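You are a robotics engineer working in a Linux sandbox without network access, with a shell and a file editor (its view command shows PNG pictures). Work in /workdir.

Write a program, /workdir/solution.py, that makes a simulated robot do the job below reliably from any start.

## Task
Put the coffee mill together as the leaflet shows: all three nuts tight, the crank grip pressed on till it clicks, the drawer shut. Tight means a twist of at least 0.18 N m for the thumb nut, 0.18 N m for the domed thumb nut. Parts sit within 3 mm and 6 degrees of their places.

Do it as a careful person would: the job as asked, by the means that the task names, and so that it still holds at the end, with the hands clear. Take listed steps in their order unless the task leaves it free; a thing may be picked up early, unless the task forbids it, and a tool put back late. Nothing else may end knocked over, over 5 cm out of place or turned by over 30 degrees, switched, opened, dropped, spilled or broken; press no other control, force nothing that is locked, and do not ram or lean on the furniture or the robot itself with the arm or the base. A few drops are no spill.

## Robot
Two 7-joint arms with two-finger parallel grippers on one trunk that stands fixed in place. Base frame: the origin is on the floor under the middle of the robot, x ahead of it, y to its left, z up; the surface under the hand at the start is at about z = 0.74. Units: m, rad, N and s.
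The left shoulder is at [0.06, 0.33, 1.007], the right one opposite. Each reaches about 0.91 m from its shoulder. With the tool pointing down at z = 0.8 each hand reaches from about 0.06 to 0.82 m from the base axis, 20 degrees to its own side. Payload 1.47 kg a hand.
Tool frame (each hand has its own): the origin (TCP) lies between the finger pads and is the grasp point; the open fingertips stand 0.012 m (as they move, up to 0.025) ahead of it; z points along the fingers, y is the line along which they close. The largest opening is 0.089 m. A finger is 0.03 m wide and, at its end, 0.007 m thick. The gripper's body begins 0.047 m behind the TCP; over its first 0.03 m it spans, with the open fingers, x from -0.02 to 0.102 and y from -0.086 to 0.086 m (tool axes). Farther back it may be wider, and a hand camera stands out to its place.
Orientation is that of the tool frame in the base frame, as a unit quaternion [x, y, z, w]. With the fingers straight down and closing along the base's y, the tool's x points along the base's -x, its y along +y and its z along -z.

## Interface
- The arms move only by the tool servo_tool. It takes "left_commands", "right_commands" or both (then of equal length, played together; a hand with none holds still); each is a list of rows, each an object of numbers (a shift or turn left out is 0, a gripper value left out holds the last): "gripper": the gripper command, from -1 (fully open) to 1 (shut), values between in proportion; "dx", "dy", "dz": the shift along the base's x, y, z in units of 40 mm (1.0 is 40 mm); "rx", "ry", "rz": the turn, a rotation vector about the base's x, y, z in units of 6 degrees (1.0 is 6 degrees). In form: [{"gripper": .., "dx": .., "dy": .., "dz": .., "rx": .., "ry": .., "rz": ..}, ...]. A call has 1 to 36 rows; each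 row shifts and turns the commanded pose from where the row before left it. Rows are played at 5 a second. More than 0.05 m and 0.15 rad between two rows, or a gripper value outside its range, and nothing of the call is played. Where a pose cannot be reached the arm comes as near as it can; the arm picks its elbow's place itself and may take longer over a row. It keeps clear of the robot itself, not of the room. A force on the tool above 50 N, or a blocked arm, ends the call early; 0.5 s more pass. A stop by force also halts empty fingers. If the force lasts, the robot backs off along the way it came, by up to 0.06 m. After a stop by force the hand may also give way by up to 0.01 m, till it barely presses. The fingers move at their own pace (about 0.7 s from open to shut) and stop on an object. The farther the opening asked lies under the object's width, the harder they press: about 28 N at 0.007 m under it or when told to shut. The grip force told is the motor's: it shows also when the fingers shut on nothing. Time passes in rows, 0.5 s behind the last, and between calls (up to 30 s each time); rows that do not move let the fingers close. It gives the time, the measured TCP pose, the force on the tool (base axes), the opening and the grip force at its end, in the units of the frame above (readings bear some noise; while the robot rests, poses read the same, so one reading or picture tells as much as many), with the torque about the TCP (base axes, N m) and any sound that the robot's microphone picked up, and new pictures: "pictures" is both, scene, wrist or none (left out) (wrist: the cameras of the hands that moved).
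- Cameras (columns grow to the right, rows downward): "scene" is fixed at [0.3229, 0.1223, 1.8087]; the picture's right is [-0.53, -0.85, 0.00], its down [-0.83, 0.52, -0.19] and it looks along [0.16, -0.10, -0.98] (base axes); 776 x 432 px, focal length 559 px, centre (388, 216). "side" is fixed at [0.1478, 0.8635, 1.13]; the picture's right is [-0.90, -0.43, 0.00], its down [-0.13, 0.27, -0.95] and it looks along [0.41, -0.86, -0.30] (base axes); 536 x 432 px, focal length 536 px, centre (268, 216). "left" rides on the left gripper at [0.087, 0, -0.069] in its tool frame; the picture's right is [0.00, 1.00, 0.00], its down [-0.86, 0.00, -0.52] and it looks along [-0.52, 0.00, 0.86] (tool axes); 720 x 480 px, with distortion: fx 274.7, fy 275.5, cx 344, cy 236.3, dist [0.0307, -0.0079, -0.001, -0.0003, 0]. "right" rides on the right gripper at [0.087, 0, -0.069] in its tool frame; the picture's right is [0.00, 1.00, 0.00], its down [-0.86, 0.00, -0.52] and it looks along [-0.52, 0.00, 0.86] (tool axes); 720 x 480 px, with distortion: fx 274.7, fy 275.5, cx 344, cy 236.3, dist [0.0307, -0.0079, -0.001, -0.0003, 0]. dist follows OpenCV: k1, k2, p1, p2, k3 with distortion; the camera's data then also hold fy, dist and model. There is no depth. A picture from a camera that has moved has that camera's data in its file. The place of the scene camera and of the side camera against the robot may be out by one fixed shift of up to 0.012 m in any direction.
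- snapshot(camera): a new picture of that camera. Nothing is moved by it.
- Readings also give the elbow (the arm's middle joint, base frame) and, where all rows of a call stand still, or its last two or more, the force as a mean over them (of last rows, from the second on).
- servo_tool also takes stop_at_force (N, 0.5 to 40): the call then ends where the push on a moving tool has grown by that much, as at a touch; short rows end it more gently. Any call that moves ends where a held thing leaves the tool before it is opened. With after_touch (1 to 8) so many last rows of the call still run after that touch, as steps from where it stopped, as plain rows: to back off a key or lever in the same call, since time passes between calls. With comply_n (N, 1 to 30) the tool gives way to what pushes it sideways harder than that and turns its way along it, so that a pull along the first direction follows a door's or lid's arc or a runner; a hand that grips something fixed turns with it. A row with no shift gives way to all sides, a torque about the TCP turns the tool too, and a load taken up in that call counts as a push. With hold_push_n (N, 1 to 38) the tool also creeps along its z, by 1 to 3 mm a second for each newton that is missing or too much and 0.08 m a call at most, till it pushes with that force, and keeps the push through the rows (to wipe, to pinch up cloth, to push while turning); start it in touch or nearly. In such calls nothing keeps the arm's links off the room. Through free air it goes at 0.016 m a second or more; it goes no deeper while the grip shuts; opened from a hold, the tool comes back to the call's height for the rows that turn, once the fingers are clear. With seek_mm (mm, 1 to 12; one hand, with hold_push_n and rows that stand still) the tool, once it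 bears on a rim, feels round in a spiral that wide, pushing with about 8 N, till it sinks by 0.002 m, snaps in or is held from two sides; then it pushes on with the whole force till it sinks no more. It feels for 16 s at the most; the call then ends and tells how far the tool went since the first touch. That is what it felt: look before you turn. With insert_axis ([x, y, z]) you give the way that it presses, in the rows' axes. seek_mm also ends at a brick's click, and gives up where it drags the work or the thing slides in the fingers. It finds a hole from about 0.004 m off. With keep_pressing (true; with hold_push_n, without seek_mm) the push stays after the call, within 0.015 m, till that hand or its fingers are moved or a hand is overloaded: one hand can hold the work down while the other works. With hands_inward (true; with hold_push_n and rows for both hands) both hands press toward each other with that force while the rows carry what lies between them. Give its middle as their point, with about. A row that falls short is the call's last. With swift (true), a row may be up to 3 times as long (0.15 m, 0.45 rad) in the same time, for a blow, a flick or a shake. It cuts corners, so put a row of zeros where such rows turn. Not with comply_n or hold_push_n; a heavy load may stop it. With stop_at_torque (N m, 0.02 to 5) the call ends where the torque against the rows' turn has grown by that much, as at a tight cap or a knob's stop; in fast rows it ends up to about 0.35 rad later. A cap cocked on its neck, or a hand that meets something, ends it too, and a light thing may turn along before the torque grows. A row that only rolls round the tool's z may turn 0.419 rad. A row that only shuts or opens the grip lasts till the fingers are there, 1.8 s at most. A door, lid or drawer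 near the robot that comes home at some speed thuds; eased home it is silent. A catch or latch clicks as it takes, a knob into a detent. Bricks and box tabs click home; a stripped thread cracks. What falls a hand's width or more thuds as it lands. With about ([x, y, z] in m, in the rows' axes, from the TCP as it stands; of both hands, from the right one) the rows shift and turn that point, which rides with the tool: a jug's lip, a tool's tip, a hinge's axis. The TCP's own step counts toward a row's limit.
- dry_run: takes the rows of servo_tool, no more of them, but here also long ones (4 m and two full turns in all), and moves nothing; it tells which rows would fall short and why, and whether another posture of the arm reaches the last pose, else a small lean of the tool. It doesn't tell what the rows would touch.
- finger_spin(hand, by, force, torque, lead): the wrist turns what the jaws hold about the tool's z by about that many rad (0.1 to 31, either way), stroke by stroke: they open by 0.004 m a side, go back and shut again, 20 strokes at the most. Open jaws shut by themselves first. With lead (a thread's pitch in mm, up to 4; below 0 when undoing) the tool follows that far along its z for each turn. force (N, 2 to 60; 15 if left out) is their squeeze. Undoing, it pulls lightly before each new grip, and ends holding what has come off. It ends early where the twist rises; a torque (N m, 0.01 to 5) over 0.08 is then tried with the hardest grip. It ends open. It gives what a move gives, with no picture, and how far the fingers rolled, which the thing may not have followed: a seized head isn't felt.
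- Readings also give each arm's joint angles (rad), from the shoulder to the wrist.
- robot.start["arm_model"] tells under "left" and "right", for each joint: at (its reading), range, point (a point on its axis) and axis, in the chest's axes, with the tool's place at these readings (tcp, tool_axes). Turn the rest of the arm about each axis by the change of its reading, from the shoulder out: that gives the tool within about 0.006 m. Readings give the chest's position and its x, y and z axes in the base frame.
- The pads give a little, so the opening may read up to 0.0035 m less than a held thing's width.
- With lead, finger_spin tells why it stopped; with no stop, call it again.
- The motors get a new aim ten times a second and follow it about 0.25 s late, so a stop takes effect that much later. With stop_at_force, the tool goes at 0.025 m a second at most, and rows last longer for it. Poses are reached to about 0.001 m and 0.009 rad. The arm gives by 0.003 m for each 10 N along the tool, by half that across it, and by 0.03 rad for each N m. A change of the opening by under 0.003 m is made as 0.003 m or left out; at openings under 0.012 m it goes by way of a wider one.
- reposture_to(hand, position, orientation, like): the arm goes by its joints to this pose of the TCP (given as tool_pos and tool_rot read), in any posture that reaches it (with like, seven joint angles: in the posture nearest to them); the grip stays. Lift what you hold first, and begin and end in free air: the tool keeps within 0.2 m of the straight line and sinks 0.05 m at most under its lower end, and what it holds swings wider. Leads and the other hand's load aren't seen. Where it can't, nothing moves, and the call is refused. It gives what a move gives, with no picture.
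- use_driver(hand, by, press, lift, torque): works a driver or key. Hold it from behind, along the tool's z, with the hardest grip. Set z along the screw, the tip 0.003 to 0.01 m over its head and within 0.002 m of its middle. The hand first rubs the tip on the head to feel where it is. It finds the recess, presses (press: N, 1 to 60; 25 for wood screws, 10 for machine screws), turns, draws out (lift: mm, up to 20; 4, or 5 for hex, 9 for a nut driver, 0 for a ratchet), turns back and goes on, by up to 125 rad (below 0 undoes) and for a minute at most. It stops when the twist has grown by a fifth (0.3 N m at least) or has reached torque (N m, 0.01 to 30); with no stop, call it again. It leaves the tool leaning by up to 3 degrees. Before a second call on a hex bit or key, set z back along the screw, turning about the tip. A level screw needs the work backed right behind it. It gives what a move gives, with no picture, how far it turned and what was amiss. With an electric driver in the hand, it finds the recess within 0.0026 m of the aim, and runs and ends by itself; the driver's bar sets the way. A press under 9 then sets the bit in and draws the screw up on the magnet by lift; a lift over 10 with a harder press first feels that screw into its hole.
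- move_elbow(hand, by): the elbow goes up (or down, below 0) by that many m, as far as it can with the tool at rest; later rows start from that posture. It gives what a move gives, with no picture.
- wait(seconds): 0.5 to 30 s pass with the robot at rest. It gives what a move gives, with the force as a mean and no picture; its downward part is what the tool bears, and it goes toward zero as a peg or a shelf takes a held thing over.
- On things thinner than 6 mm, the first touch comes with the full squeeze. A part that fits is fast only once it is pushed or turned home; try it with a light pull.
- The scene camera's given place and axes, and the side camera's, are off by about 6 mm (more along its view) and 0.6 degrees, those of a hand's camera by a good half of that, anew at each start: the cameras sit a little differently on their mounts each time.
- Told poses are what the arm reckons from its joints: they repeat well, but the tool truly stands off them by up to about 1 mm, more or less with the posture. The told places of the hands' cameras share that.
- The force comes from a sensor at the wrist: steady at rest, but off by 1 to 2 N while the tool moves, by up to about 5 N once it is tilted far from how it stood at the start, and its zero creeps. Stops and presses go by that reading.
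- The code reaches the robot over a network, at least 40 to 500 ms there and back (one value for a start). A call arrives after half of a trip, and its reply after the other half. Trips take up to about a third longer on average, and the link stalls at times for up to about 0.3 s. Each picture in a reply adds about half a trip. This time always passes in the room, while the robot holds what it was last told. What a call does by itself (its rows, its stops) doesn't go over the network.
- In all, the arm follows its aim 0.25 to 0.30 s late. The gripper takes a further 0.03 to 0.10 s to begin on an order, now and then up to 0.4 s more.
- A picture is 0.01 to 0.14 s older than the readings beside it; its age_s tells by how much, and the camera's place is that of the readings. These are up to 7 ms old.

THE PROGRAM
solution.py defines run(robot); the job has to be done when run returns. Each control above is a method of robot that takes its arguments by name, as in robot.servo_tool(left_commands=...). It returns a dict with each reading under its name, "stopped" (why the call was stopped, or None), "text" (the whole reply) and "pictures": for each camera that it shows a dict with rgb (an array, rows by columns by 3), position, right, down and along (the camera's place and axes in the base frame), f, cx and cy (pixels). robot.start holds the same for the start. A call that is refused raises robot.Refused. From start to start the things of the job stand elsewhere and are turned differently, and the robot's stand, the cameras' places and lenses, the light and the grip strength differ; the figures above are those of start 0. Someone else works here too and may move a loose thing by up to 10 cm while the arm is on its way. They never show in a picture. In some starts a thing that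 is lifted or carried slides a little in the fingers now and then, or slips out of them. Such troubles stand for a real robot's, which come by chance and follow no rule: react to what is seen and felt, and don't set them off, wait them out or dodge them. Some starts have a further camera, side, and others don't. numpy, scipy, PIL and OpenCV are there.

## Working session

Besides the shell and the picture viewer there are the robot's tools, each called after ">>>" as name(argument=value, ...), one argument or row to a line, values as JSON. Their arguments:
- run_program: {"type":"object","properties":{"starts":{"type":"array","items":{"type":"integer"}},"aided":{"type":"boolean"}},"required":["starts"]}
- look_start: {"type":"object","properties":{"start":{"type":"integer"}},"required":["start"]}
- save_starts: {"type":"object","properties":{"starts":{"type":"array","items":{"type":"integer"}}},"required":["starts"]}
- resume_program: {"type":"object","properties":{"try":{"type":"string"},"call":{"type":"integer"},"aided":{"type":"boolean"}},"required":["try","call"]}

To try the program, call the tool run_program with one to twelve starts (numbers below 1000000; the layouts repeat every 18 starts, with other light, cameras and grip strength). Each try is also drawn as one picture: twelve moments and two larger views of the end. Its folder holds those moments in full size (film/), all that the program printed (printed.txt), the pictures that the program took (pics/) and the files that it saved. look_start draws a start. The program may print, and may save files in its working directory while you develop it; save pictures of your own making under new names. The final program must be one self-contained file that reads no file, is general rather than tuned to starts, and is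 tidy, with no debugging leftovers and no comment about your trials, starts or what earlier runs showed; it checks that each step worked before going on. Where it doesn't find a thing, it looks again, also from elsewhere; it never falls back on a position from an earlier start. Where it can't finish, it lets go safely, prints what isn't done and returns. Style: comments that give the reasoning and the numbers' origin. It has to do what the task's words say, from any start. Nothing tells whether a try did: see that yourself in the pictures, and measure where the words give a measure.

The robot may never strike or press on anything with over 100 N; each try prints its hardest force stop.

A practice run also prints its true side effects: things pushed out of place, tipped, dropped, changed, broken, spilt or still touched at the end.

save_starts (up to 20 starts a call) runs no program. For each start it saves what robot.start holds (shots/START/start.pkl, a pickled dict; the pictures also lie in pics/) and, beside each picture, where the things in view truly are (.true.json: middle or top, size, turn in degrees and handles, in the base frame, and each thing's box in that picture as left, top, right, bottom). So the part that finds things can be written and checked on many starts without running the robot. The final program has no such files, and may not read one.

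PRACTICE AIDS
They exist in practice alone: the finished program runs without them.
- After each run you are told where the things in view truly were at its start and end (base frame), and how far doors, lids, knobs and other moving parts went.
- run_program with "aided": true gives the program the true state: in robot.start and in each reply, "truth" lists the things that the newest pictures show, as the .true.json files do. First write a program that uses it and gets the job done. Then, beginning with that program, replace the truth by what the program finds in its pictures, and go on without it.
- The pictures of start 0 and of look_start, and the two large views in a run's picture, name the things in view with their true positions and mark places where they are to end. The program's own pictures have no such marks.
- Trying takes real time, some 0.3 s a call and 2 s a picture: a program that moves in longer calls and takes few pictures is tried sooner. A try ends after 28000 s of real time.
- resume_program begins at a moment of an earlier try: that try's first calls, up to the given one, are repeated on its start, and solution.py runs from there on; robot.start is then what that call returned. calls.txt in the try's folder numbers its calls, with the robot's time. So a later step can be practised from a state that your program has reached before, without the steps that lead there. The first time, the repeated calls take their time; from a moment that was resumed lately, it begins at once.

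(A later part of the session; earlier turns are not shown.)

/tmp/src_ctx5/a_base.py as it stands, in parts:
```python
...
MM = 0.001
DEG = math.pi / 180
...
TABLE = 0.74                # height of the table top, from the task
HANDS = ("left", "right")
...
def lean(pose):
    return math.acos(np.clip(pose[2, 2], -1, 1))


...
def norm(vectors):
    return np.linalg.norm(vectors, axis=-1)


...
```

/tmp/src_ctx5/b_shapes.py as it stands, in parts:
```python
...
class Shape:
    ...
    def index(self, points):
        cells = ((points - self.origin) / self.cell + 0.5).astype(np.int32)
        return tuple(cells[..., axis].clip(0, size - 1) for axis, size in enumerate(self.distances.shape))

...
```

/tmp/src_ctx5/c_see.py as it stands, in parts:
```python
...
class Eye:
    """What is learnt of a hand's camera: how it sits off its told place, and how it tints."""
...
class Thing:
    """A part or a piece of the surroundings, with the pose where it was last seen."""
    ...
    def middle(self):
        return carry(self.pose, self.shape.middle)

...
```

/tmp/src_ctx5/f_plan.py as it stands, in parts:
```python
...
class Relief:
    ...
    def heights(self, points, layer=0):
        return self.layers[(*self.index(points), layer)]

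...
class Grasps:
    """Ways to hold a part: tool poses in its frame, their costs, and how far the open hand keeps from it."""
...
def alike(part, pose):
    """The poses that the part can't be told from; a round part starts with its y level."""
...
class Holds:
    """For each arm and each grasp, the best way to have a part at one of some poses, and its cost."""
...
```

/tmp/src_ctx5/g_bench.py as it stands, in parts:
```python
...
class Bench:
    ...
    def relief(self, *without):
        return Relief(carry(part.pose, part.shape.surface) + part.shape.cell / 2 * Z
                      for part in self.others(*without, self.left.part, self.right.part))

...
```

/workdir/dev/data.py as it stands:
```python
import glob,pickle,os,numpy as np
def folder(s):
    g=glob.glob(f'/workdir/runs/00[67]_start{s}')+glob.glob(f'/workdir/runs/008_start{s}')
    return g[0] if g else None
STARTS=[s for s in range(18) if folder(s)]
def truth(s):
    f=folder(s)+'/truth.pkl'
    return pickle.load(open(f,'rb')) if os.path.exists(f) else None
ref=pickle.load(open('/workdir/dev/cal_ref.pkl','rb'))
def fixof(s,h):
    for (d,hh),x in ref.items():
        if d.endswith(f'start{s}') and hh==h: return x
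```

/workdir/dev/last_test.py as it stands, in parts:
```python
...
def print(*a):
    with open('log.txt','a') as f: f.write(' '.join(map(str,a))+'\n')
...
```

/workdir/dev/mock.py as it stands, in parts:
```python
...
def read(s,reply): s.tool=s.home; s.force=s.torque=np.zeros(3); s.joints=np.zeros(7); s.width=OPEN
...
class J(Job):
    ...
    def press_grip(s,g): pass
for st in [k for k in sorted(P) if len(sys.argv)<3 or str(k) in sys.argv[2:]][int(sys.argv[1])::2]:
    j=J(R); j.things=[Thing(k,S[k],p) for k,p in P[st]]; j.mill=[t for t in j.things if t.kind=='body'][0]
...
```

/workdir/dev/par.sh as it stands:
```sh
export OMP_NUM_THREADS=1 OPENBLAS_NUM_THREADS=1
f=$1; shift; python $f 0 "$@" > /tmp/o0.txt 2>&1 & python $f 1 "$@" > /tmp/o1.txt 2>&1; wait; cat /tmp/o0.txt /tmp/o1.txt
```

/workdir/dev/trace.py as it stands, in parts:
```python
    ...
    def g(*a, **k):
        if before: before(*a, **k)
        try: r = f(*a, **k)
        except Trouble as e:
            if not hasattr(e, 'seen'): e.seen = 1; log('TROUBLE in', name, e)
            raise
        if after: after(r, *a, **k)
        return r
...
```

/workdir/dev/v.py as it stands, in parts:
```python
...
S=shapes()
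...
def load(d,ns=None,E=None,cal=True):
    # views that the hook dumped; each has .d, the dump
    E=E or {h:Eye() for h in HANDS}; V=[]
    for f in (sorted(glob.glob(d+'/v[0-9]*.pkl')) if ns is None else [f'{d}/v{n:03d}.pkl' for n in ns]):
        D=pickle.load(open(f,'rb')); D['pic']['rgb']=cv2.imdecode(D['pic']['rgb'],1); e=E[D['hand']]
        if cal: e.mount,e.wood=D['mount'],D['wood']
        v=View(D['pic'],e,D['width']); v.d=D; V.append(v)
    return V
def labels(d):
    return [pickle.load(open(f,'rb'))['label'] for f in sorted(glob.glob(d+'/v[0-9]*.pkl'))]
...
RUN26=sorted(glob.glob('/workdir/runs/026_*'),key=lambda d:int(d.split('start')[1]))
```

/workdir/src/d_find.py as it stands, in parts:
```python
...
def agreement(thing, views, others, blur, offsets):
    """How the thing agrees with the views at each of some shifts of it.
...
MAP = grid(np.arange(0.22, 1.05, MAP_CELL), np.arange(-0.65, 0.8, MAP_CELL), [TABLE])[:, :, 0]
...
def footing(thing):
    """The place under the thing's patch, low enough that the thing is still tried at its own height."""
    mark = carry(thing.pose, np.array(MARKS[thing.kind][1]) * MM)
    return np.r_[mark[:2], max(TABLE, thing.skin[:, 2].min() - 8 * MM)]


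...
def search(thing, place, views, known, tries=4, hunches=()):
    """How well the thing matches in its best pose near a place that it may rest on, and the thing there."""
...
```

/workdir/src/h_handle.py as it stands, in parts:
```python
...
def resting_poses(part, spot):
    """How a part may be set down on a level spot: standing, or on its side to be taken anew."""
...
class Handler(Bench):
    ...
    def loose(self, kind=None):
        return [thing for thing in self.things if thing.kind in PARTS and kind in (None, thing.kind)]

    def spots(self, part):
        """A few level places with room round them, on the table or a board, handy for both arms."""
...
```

```bash
cd /workdir; cat dev/last_test.py; python - <<'EOF'
exec(open('/workdir/dev/v.py').read())
d=RUN26[3]
x=pickle.load(open(d+f'/all.pkl','rb')); print([type(a) for a in x]); print([ (k) for k in x[1]][:3] if isinstance(x[1],(list,dict)) else '')
for d in RUN26: print(d[-7:], [l[0] for l in labels(d)[12::3]])
EOF
```

```text
import numpy as np, cv2, pickle, math
from scipy.spatial.transform import Rotation as Rot
DOWN=np.array([[-1.,0,0],[0,1,0],[0,0,-1]])
def Rz(a): return Rot.from_rotvec([0,0,a]).as_matrix()
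def Ry(a): return Rot.from_rotvec([0,a,0]).as_matrix()
def Rx(a): return Rot.from_rotvec([a,0,0]).as_matrix()
D=np.radians
CAM=np.array([0.087,0,-0.069])
class Bot:
    def __init__(s,robot):
        s.r=robot; s.last=robot.start; s.n=0
        s.truth=robot.start.get('truth')
    def pose(s,h):
        return np.array(s.last[h+'_tool_pos']),Rot.from_quat(s.last[h+'_tool_rot']).as_matrix()
    def take(s,o):
        for k,v in o.items(): s.last[k]=v
        return o
    def rows(s,h,p,R,g=None,step=0.04,turn=0.14,nmin=1):
        p0,R0=s.pose(h)
        d=np.array(p)-p0; w=Rot.from_matrix(R@R0.T).as_rotvec()
        n=max(nmin,int(np.ceil(np.linalg.norm(d)/step)),int(np.ceil(np.linalg.norm(w)/turn)))
        row=dict(zip(('dx','dy','dz'),map(float,d/n/0.04))); row.update(zip(('rx','ry','rz'),map(float,w/n/D(6))))
        if g is not None: row['gripper']=g
        return [dict(row) for _ in range(n)]
    def move(s,h,p,R=None,g=None,step=0.04,turn=0.14,nmin=1,**kw):
        if R is None: R=s.pose(h)[1]
        rows=s.rows(h,p,R,g,step,turn,nmin)
        while rows:
            o=s.take(s.r.servo_tool(**{h+'_commands':rows[:36]},**kw)); rows=rows[36:]
            if o['stopped']: print('stopped',o['stopped']); break
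        q,Q=s.pose(h)
        print(h,'to',np.round(p,4),'err',np.round((q-p)*1000,1),np.round(np.degrees(Rot.from_matrix(Q@R.T).as_rotvec()),1),'F',o[h+'_wrist_force'],'T',o[h+'_ft_torque'],'w',o[h+'_gripper_width'],'t',o['t'])
        return o
    def snap(s,cam,name=None):
        o=s.r.snapshot(camera=cam); pic=o['pictures'][cam]
        if 'truth' in o: s.truth=o['truth']
        if name:
            cv2.imwrite(name+'.png',pic['rgb'][:,:,::-1]); pickle.dump((pic,o.get('truth'),s.last),open(name+'.pkl','wb')) if False else pickle.dump((pic,o.get('truth'),{k:v for k,v in s.last.items() if k!='pictures'}),open(name+'.pkl','wb'))
        return pic
    def look(s,h,target,R,dist,name,off=0.0):
        along=R@np.array([-0.52,0,0.855]); down=R@np.array([-0.855,0,-0.52])
        c=np.array(target)-along*dist+down*off
        s.move(h,c-R@CAM,R)
        return s.snap(h,name)
def both(b,poses):
    rows={h:b.rows(h,*pr) for h,pr in poses.items()}; n=max(map(len,rows.values()))
    rows={h+'_commands':b.rows(h,*pr,nmin=n) for h,pr in poses.items()}
    return b.take(b.r.servo_tool(**rows))
def campose(c,yaw,tilt):
    R=Rz(D(yaw))@Ry(D(tilt))@DOWN
    return np.array(c)-R@CAM,R
def print(*a):
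    with open('log.txt','a') as f: f.write(' '.join(map(str,a))+'\n')
def find(b,name,k=0):
    b.snap('scene')
    T=[t for t in b.truth if t['name']==name]
    if len(T)<=k:
        for h in('right','left'):
            b.snap(h); T=[t for t in b.truth if t['name']==name]
            if len(T)>k: break
    t=T[k]; print('truth',name,t['centre'],t.get('yaw'),t.get('tilt'),t['foot_top_z'])
    return np.array(t['centre']),D(t.get('yaw',0))
def say(o): print('   >',o['text'].replace('\n',' | ')[:0], {k:v for k,v in o.items() if k not in('text','pictures','truth','arm_model') and 'joint' not in k and 'chest' not in k and 'elbow' not in k})
def tail(o,h):
    print('   >',o['t'],o['stopped'],o[h+'_tool_pos'],'F',o[h+'_wrist_force'],'T',o[h+'_ft_torque'],'w',o[h+'_gripper_width'],o[h+'_gripper_force'],{k:v for k,v in o.items() if k not in('text','pictures','truth','t','stopped') and not k.startswith(('left_','right_','chest'))})
def G(w): return float(np.clip(1-w/0.0445,-1,1))
def grip(b,h,w,n=1):
    o=b.take(b.r.servo_tool(**{h+'_commands':[{'gripper':G(w)}]*n})); tail(o,h); return o
def rest(b,h,s=0.5):
    o=b.take(b.r.wait(seconds=s)); tail(o,h); return o
def tool(yaw,tilt=0): return Rz(yaw)@Ry(tilt)@DOWN
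def turnto(b,h,p,yaw,tilt=0,g=None):
    # yaw is unwrapped against the present one, by way of the arm's free side
    p0,R0=b.pose(h); y0=math.atan2(-R0[0,1],R0[1,1]); s=1 if h=='left' else -1
    def un(y): return s*((s*y+D(50))%(2*np.pi)-D(50))
    y0,y1=un(y0),un(yaw)
    if abs(y1-y0)>D(150): b.move(h,(p0+p)/2,tool((y0+y1)/2,tilt/2),g=g)
    return b.move(h,p,tool(y1,tilt),g=g)
def rel(b,h,d,**kw): return b.move(h,b.pose(h)[0]+np.array(d),**kw)
def press(b,h,n,rows=5,**kw):
    o=b.take(b.r.servo_tool(**{h+'_commands':[{}]*rows},hold_push_n=n,**kw)); tail(o,h); return o
def pics(b,name,cams=('left','right')):
    for c in cams: b.snap(c,name+'_'+c)
A=np.array
def rows(n,ang,g=None,dz=0):
    r={'rz':ang/n/D(6),'dz':dz/n/0.04}
    if g is not None: r['gripper']=g
    return [dict(r) for _ in range(n)]
def serv(b,h,r,**kw):
    o=b.take(b.r.servo_tool(**{h+'_commands':r},**kw)); tail(o,h); return o
def yaws(b,*names):
    b.snap('scene'); print([(t['name'],t['centre'],t['yaw'],t['tilt']) for t in b.truth if t['name'] in names])
def split(h,p,R):
    z=R[:,2]; ax=np.cross([0,0,-1.],z); n=np.linalg.norm(ax)
    sw=ax/max(n,1e-9)*math.atan2(n,-z[2]); Q=Rot.from_rotvec(-sw).as_matrix()@R
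    s=1 if h=='left' else -1; rad=math.atan2(p[1]-s*0.33,p[0]-0.06); y=math.atan2(-Q[0,1],Q[1,1])
    return sw,rad,s*(y-rad)
UN={}
def go(b,h,p,R=None,g=None,step=0.04,**kw):
    p0,R0=b.pose(h); R=R0 if R is None else R; s=1 if h=='left' else -1; p=A(p)
    sw0,r0,y0=split(h,p0,R0); sw1,r1,y1=split(h,p,R)
    j7=b.last[h+'_joint angles'][6]
    y0=(y0-j7)%(2*np.pi)+j7; y1=y0+(y1-y0+np.pi)%(2*np.pi)-np.pi
    if abs(y1-y0)>D(30): y1%=2*np.pi
    y0=r0+s*y0; y1=r1+s*y1
    n=int(max(np.linalg.norm(p-p0)/step,(abs(y1-y0)+np.linalg.norm(sw1-sw0))/0.145))+1
    Rs=[Rot.from_rotvec(sw0+(sw1-sw0)*k/n).as_matrix()@tool(y0+(y1-y0)*k/n) for k in range(n+1)]
    rr=[]
    for k in range(n):
        r=dict(zip(('dx','dy','dz'),map(float,(p-p0)/n/0.04))); r.update(zip(('rx','ry','rz'),map(float,Rot.from_matrix(Rs[k+1]@Rs[k].T).as_rotvec()/D(6))))
        if g is not None: r['gripper']=g
        rr.append(r)
    while rr:
        o=b.take(b.r.servo_tool(**{h+'_commands':rr[:36]},**kw)); rr=rr[36:]
        if o['stopped']: print('stopped',o['stopped']); break
    q,Q=b.pose(h)
    print(h,'to',np.round(p,4),'err',np.round((q-p)*1000,1),np.round(np.degrees(Rot.from_matrix(Q@R.T).as_rotvec()),1),'F',o[h+'_wrist_force'],[(k,v) for k,v in o.items() if 'reach' in k or 'short' in k])
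    return o
def run(robot):
    b=Bot(robot); h='left'
    b.take(robot.reposture_to(hand=h,position=[0.44,0.33,1.0],orientation=list(Rot.from_matrix(tool(D(60))).as_quat()),like=[0.1,-0.39,-0.1,2.3,0,1.2,-1.57]))
    go(b,h,[0.41,0.2,1.0],tool(D(5),D(-25)),g=-1); go(b,h,[0.41,0.2,0.83]); b.snap(h,'s0')
    go(b,h,[0.41,0.2,0.80],tool(D(5),D(-35))); b.snap(h,'s1')
    go(b,h,[0.41,0.2,1.0]); go(b,h,[0.53,0.32,1.0],tool(D(-90),D(-25)));  go(b,h,[0.53,0.28,0.82]); b.snap(h,'s2')
[<class 'list'>, <class 'dict'>, <class 'dict'>, <class 'numpy.ndarray'>, <class 'numpy.ndarray'>]
['mount', 'wood']
_start0 ['crank', 'dome', 'grip', 'ring', 'spindle', 'body', 'drawer']
_start1 ['crank', 'grip', 'dome', 'spindle', 'body', 'bush', 'drawer']
_start2 ['dome', 'grip', 'crank', 'spindle', 'body', 'drawer']
_start4 ['crank', 'grip', 'washer', 'dome', 'spindle', 'body', 'drawer']
_start5 ['crank', 'dome', 'grip', 'ring', 'spindle', 'body', 'bush', 'nut', 'drawer']
_start6 ['dome', 'grip', 'crank', 'ring', 'spindle', 'body', 'bush', 'drawer']
_start7 ['dome', 'grip', 'crank', 'spindle', 'ring', 'body', 'drawer']
_start8 ['crank', 'grip', 'dome', 'ring', 'spindle', 'body', 'drawer']
_start9 ['grip', 'dome', 'crank', 'ring', 'spindle', 'body', 'bush', 'nut', 'drawer']
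start12 ['dome', 'crank', 'grip', 'spindle', 'body', 'nut', 'drawer']
start14 ['grip', 'crank', 'dome', 'spindle', 'body', 'nut', 'drawer']
start15 ['crank', 'grip', 'dome', 'spindle', 'body', 'nut', 'drawer']
```

```bash
cd /workdir; cat > /tmp/a.py <<'EOF'
exec(open('/workdir/dev/v.py').read())
np.set_printoptions(precision=1,suppress=True,linewidth=200)
x=pickle.load(open(RUN26[0]+'/all.pkl','rb')); 
for d in RUN26[int(sys.argv[1])::2]:
    th,e0,e1,bare,top=pickle.load(open(d+'/all.pkl','rb')); E={h:Eye() for h in HANDS}
    E['left'].__dict__.update(e0); E['right'].__dict__.update(e1)
    things=[Thing(t[0],S[t[0]],t[1]) for t in th]; L=labels(d)
    for i in range(12,len(L),3):
        k,c=L[i]
        if k not in ('dome','bush','grip','crank','spindle'): continue
        V=load(d,range(i,i+3),E,cal=False); me=min((t for t in things if t.kind==k),key=lambda t:norm(t.middle-c))
        others=[t for t in things if t is not me]; out=[]
        for r in ([k] if k in('dome','bush','grip') else [])+[r for r in('dome','bush') if r!=k]:
            s,f=search(Thing(r,S[r],np.eye(4)),footing(me),V,others,12)
            e,n,col=agreement(f,V,others,0,np.zeros((1,3))) if s else ([0],0,[0])
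            out.append(f'{r} {s:.2f} (e{e[0]:.0f} n{n} c{col[0]:.2f})')
        print(d[-7:],k,round(lean(me.pose)/DEG),' | '.join(out),flush=True)
EOF
timeout 550 sh dev/par.sh /tmp/a.py | sort -k2,2 -s
```

```text
_start5 bush 34 bush 0.50 (e153 n212 c0.77) | dome 0.16 (e72 n295 c0.71)
_start9 bush 26 bush 0.12 (e10 n33 c0.75) | dome 0.22 (e17 n41 c0.81)
_start1 bush 20 bush 0.59 (e152 n202 c0.88) | dome 0.13 (e56 n317 c0.81)
_start6 bush 19 bush 0.09 (e5 n12 c0.65) | dome 0.11 (e7 n31 c0.87)
_start0 crank 20 dome 0.25 (e69 n234 c0.94) | bush 0.23 (e47 n144 c0.83)
_start2 crank 32 dome 0.24 (e87 n254 c0.77) | bush 0.28 (e78 n180 c0.73)
_start5 crank 1 dome 0.24 (e72 n226 c0.84) | bush 0.23 (e66 n176 c0.71)
_start7 crank 1 dome 0.03 (e1 n7 c0.74) | bush 0.03 (e2 n5 c0.37)
_start9 crank 12 dome 0.17 (e47 n234 c0.91) | bush 0.08 (e33 n188 c0.52)
start14 crank 10 dome 0.27 (e98 n235 c0.71) | bush 0.13 (e40 n182 c0.66)
_start1 crank 25 dome 0.27 (e102 n259 c0.75) | bush 0.37 (e98 n197 c0.83)
_start4 crank 5 dome 0.22 (e69 n234 c0.83) | bush 0.18 (e66 n187 c0.59)
_start6 crank 18 dome 0.12 (e55 n309 c0.72) | bush 0.19 (e58 n185 c0.69)
_start8 crank 3 dome 0.24 (e71 n239 c0.90) | bush 0.21 (e63 n195 c0.72)
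start12 crank 0 dome 0.29 (e84 n245 c0.92) | bush 0.27 (e79 n192 c0.75)
start15 crank 1 dome 0.22 (e76 n248 c0.80) | bush 0.15 (e43 n196 c0.76)
_start0 dome 1 dome 0.43 (e147 n275 c0.89) | bush 0.17 (e50 n225 c0.85)
_start2 dome 180 dome 0.38 (e205 n382 c0.76) | bush 0.14 (e61 n226 c0.56)
_start5 dome 25 dome 0.38 (e125 n250 c0.83) | bush 0.20 (e51 n179 c0.79)
_start7 dome 172 dome 0.43 (e159 n288 c0.85) | bush 0.14 (e50 n221 c0.70)
_start9 dome 130 dome 0.00 (e0 n0 c0.00) | bush 0.00 (e0 n0 c0.00)
start14 dome 7 dome 0.47 (e170 n287 c0.87) | bush 0.19 (e49 n190 c0.85)
_start1 dome 0 dome 0.42 (e163 n296 c0.82) | bush 0.13 (e45 n211 c0.71)
_start4 dome 7 dome 0.42 (e142 n280 c0.90) | bush 0.12 (e35 n182 c0.69)
_start6 dome 3 dome 0.42 (e142 n276 c0.88) | bush 0.15 (e45 n193 c0.73)
_start8 dome 0 dome 0.48 (e161 n278 c0.90) | bush 0.10 (e32 n195 c0.69)
start12 dome 11 dome 0.39 (e154 n272 c0.74) | bush 0.19 (e60 n212 c0.74)
start15 dome 0 dome 0.33 (e135 n291 c0.77) | bush 0.18 (e51 n189 c0.75)
_start0 grip 0 grip 0.52 (e247 n391 c0.87) | dome 0.09 (e47 n258 c0.54) | bush 0.05 (e27 n189 c0.42)
_start2 grip 0 grip 0.45 (e244 n398 c0.77) | dome 0.06 (e52 n326 c0.42) | bush 0.06 (e37 n206 c0.36)
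_start5 grip 0 grip 0.45 (e194 n358 c0.89) | dome 0.13 (e82 n239 c0.41) | bush 0.07 (e30 n182 c0.49)
_start7 grip 0 grip 0.47 (e219 n388 c0.89) | dome 0.08 (e51 n260 c0.42) | bush 0.07 (e32 n172 c0.42)
_start9 grip 1 grip 0.40 (e170 n346 c0.87) | dome 0.08 (e56 n307 c0.47) | bush 0.05 (e33 n210 c0.34)
start14 grip 0 grip 0.53 (e253 n399 c0.89) | dome 0.08 (e58 n316 c0.49) | bush 0.05 (e27 n190 c0.42)
_start1 grip 0 grip 0.40 (e189 n400 c0.91) | dome 0.07 (e65 n286 c0.32) | bush 0.03 (e27 n197 c0.21)
_start4 grip 0 grip 0.49 (e237 n370 c0.81) | dome 0.08 (e53 n274 c0.48) | bush 0.06 (e33 n210 c0.40)
_start6 grip 1 grip 0.29 (e135 n368 c0.86) | dome 0.05 (e45 n248 c0.32) | bush 0.03 (e28 n158 c0.22)
_start8 grip 0 grip 0.38 (e210 n401 c0.76) | dome 0.10 (e70 n274 c0.41) | bush 0.03 (e24 n191 c0.29)
start12 grip 2 grip 0.36 (e190 n393 c0.80) | dome 0.04 (e39 n296 c0.30) | bush 0.06 (e72 n209 c0.20)
start15 grip 0 grip 0.41 (e205 n388 c0.84) | dome 0.08 (e57 n295 c0.47) | bush 0.05 (e28 n205 c0.44)
_start0 spindle 0 dome 0.20 (e48 n195 c0.91) | bush 0.14 (e30 n139 c0.78)
_start2 spindle 0 dome 0.14 (e35 n184 c0.81) | bush 0.12 (e32 n123 c0.54)
_start5 spindle 0 dome 0.20 (e51 n222 c0.94) | bush 0.13 (e29 n137 c0.72)
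_start7 spindle 0 dome 0.12 (e32 n235 c0.96) | bush 0.12 (e23 n116 c0.75)
_start9 spindle 1 dome 0.18 (e50 n226 c0.91) | bush 0.14 (e33 n146 c0.71)
start14 spindle 0 dome 0.17 (e43 n214 c0.97) | bush 0.09 (e18 n153 c0.85)
_start1 spindle 0 dome 0.00 (e0 n0 c0.00) | bush 0.13 (e28 n152 c0.81)
_start4 spindle 0 dome 0.11 (e29 n214 c0.86) | bush 0.16 (e29 n108 c0.75)
_start6 spindle 100 dome 0.12 (e35 n248 c0.96) | bush 0.14 (e28 n146 c0.84)
_start8 spindle 101 dome 0.18 (e47 n230 c0.94) | bush 0.21 (e43 n145 c0.80)
start12 spindle 100 dome 0.12 (e36 n269 c0.96) | bush 0.12 (e26 n158 c0.85)
start15 spindle 0 dome 0.00 (e0 n0 c0.00) | bush 0.10 (e20 n137 c0.80)
```

```bash
cd /workdir; cat > /tmp/a.py <<'EOF'
src=open('/workdir/dev/mock.py').read(); exec(src[:src.index('for st in [k')])
d='/workdir/runs/028_start10'; D=pickle.load(open(d+'/state05.pkl','rb')); L=labels(d)
v=pickle.load(open(sorted(glob.glob(d+'/v*.pkl'))[-4],'rb'))
j=J(R); j.things=[Thing(k,S[k],p) for k,p in v['things']]; j.mill=j.things[0]; j.mill.riders=[Thing(k,S[k],p) for k,p in D['riders']]; j.bare,j.top=D['bare'],D['top']
print([(t.kind,t.middle.round(3),round(lean(t.pose)/DEG)) for t in j.things])
nut=[t for t in j.loose('nut') if lean(t.pose)>2.5][0]; g=Grasps(nut); here=Holds(j.arms,g,alike(nut,nut.pose),j.relief(nut))
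print('here',here.costs.min(1), sorted(set(np.round(np.degrees(np.arccos(-g.frames[np.isfinite(here.costs.min(0))][:,2,2]))))))
for c,spot in j.spots(nut):
    print(c,spot)
    for pose in resting_poses(nut,spot):
        stop=Holds(j.arms,g,alike(nut,pose),j.relief(nut)); ok=np.isfinite(stop.costs.min(0))
        print('  ',round(lean(pose)/DEG),stop.costs.min(1),(here.costs+stop.costs+g.costs).min(1), sorted(set(np.round(np.degrees(np.arccos(-g.frames[ok][:,2,2]))))))
    break
im=np.dstack([j.top*90+j.bare*100,(j.relief().heights(MAP)>TABLE+MM)*255,j.top*0]).astype(np.uint8); cv2.imwrite('/tmp/a.png',cv2.resize(im[::-1,::-1],None,fx=1.5,fy=1.5))
EOF
python /tmp/a.py
```

```text
[('body', array([0.446, 0.034, 0.791]), 0), ('leaflet', array([ 0.773, -0.007,  0.871]), 1), ('big board', array([ 0.49 , -0.235,  0.747]), 0), ('small board', array([0.519, 0.291, 0.743]), 0), ('drawer', array([0.475, 0.38 , 0.771]), 1), ('washer', array([ 0.61 , -0.204,  0.744]), 0), ('nut', array([0.46 , 0.173, 0.752]), 90), ('crank', array([ 0.396, -0.254,  0.759]), 10), ('grip', array([ 0.398, -0.161,  0.764]), 0), ('dome', array([ 0.542, -0.191,  0.758]), 22), ('bush', array([0.516, 0.279, 0.754]), 6), ('nut', array([0.399, 0.211, 0.747]), 180)]
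here [1.368 1.428] [np.float64(165.0), np.float64(180.0)]
2.6220624309183687 [0.385 0.238 0.74 ]
   0 [0.39  0.488] [inf inf] [np.float64(0.0), np.float64(15.0), np.float64(30.0), np.float64(45.0), np.float64(60.0)]
   90 [0.316 0.407] [inf inf] [np.float64(60.0), np.float64(75.0), np.float64(90.0), np.float64(105.0), np.float64(120.0), np.float64(135.0), np.float64(150.0), np.float64(165.0)]
   90 [0.675 0.755] [inf inf] [np.float64(45.0), np.float64(60.0), np.float64(75.0), np.float64(90.0), np.float64(105.0), np.float64(120.0), np.float64(135.0), np.float64(150.0)]
   90 [0.677 0.757] [inf inf] [np.float64(45.0), np.float64(60.0), np.float64(75.0), np.float64(90.0), np.float64(105.0), np.float64(120.0)]
   90 [0.674 0.776] [inf inf] [np.float64(30.0), np.float64(45.0), np.float64(60.0), np.float64(75.0), np.float64(90.0), np.float64(105.0), np.float64(120.0)]
   90 [0.316 0.401] [inf inf] [np.float64(15.0), np.float64(30.0), np.float64(45.0), np.float64(60.0), np.float64(75.0), np.float64(90.0), np.float64(105.0), np.float64(120.0)]
   90 [0.675 0.746] [inf inf] [np.float64(30.0), np.float64(45.0), np.float64(60.0), np.float64(75.0), np.float64(90.0), np.float64(105.0), np.float64(120.0), np.float64(135.0)]
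   90 [0.677 0.748] [inf inf] [np.float64(60.0), np.float64(75.0), np.float64(90.0), np.float64(105.0), np.float64(120.0), np.float64(135.0)]
   90 [0.674 0.779] [inf inf] [np.float64(60.0), np.float64(75.0), np.float64(90.0), np.float64(105.0), np.float64(120.0), np.float64(135.0), np.float64(150.0)]
```

```bash
cd /workdir; sed -n 230,244p runs/028_start0/calls.txt | tr '\n' ';'; echo; sed -n 830,842p runs/028_start0/calls.txt| tr '\n' ';'; echo; grep "stop_at_torque False" runs/028_start0/log.txt | head -3; grep -c . runs/028_start0/log.txt; sed -n 63,100p runs/028_start0/calls.txt | awk '{printf "%s %s %s; ", $1,$2,substr($4,1,4)}'; ls runs/028_start0 | grep -v "^v\|state"
```

```text
230 457.0 s servo_tool;231 457.9 s servo_tool;232 458.6 s servo_tool;233 459.7 s servo_tool;234 461.1 s servo_tool;235 462.1 s servo_tool;236 463.5 s servo_tool;237 464.3 s servo_tool;238 465.1 s servo_tool;239 465.9 s servo_tool;240 466.7 s servo_tool;241 467.7 s servo_tool;242 469.5 s servo_tool;243 470.5 s servo_tool;244 471.9 s servo_tool;
830 1292.7 s servo_tool;831 1293.5 s servo_tool;832 1294.3 s servo_tool;833 1295.3 s servo_tool;834 1297.1 s servo_tool;835 1298.1 s servo_tool;836 1299.9 s servo_tool;837 1300.7 s servo_tool;838 1301.5 s servo_tool;839 1302.3 s servo_tool;840 1304.1 s servo_tool;841 1305.9 s servo_tool;842 1307.7 s servo_tool;
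171
63 157.9 serv; 64 158.0 snap; 65 161.9 serv; 66 162.0 snap; 67 168.7 serv; 68 168.8 snap; 69 177.0 dry_; 70 181.6 serv; 71 181.7 snap; 72 182.7 serv; 73 183.5 serv; 74 184.3 serv; 75 185.2 serv; 76 186.2 serv; 77 187.0 serv; 78 187.8 serv; 79 188.6 serv; 80 189.4 serv; 81 190.7 serv; 82 192.2 serv; 83 193.7 serv; 84 196.1 serv; 85 196.2 snap; 86 197.2 serv; 87 198.0 serv; 88 198.8 serv; 89 199.6 serv; 90 201.2 serv; 91 201.3 snap; 92 202.3 serv; 93 203.2 serv; 94 205.7 serv; 95 206.7 serv; 96 207.8 serv; 97 211.2 serv; 98 211.3 snap; 99 217.6 serv; 100 217.7 snap; calls.txt
film
film.png
log.txt
pics
printed.txt
solution.py
```

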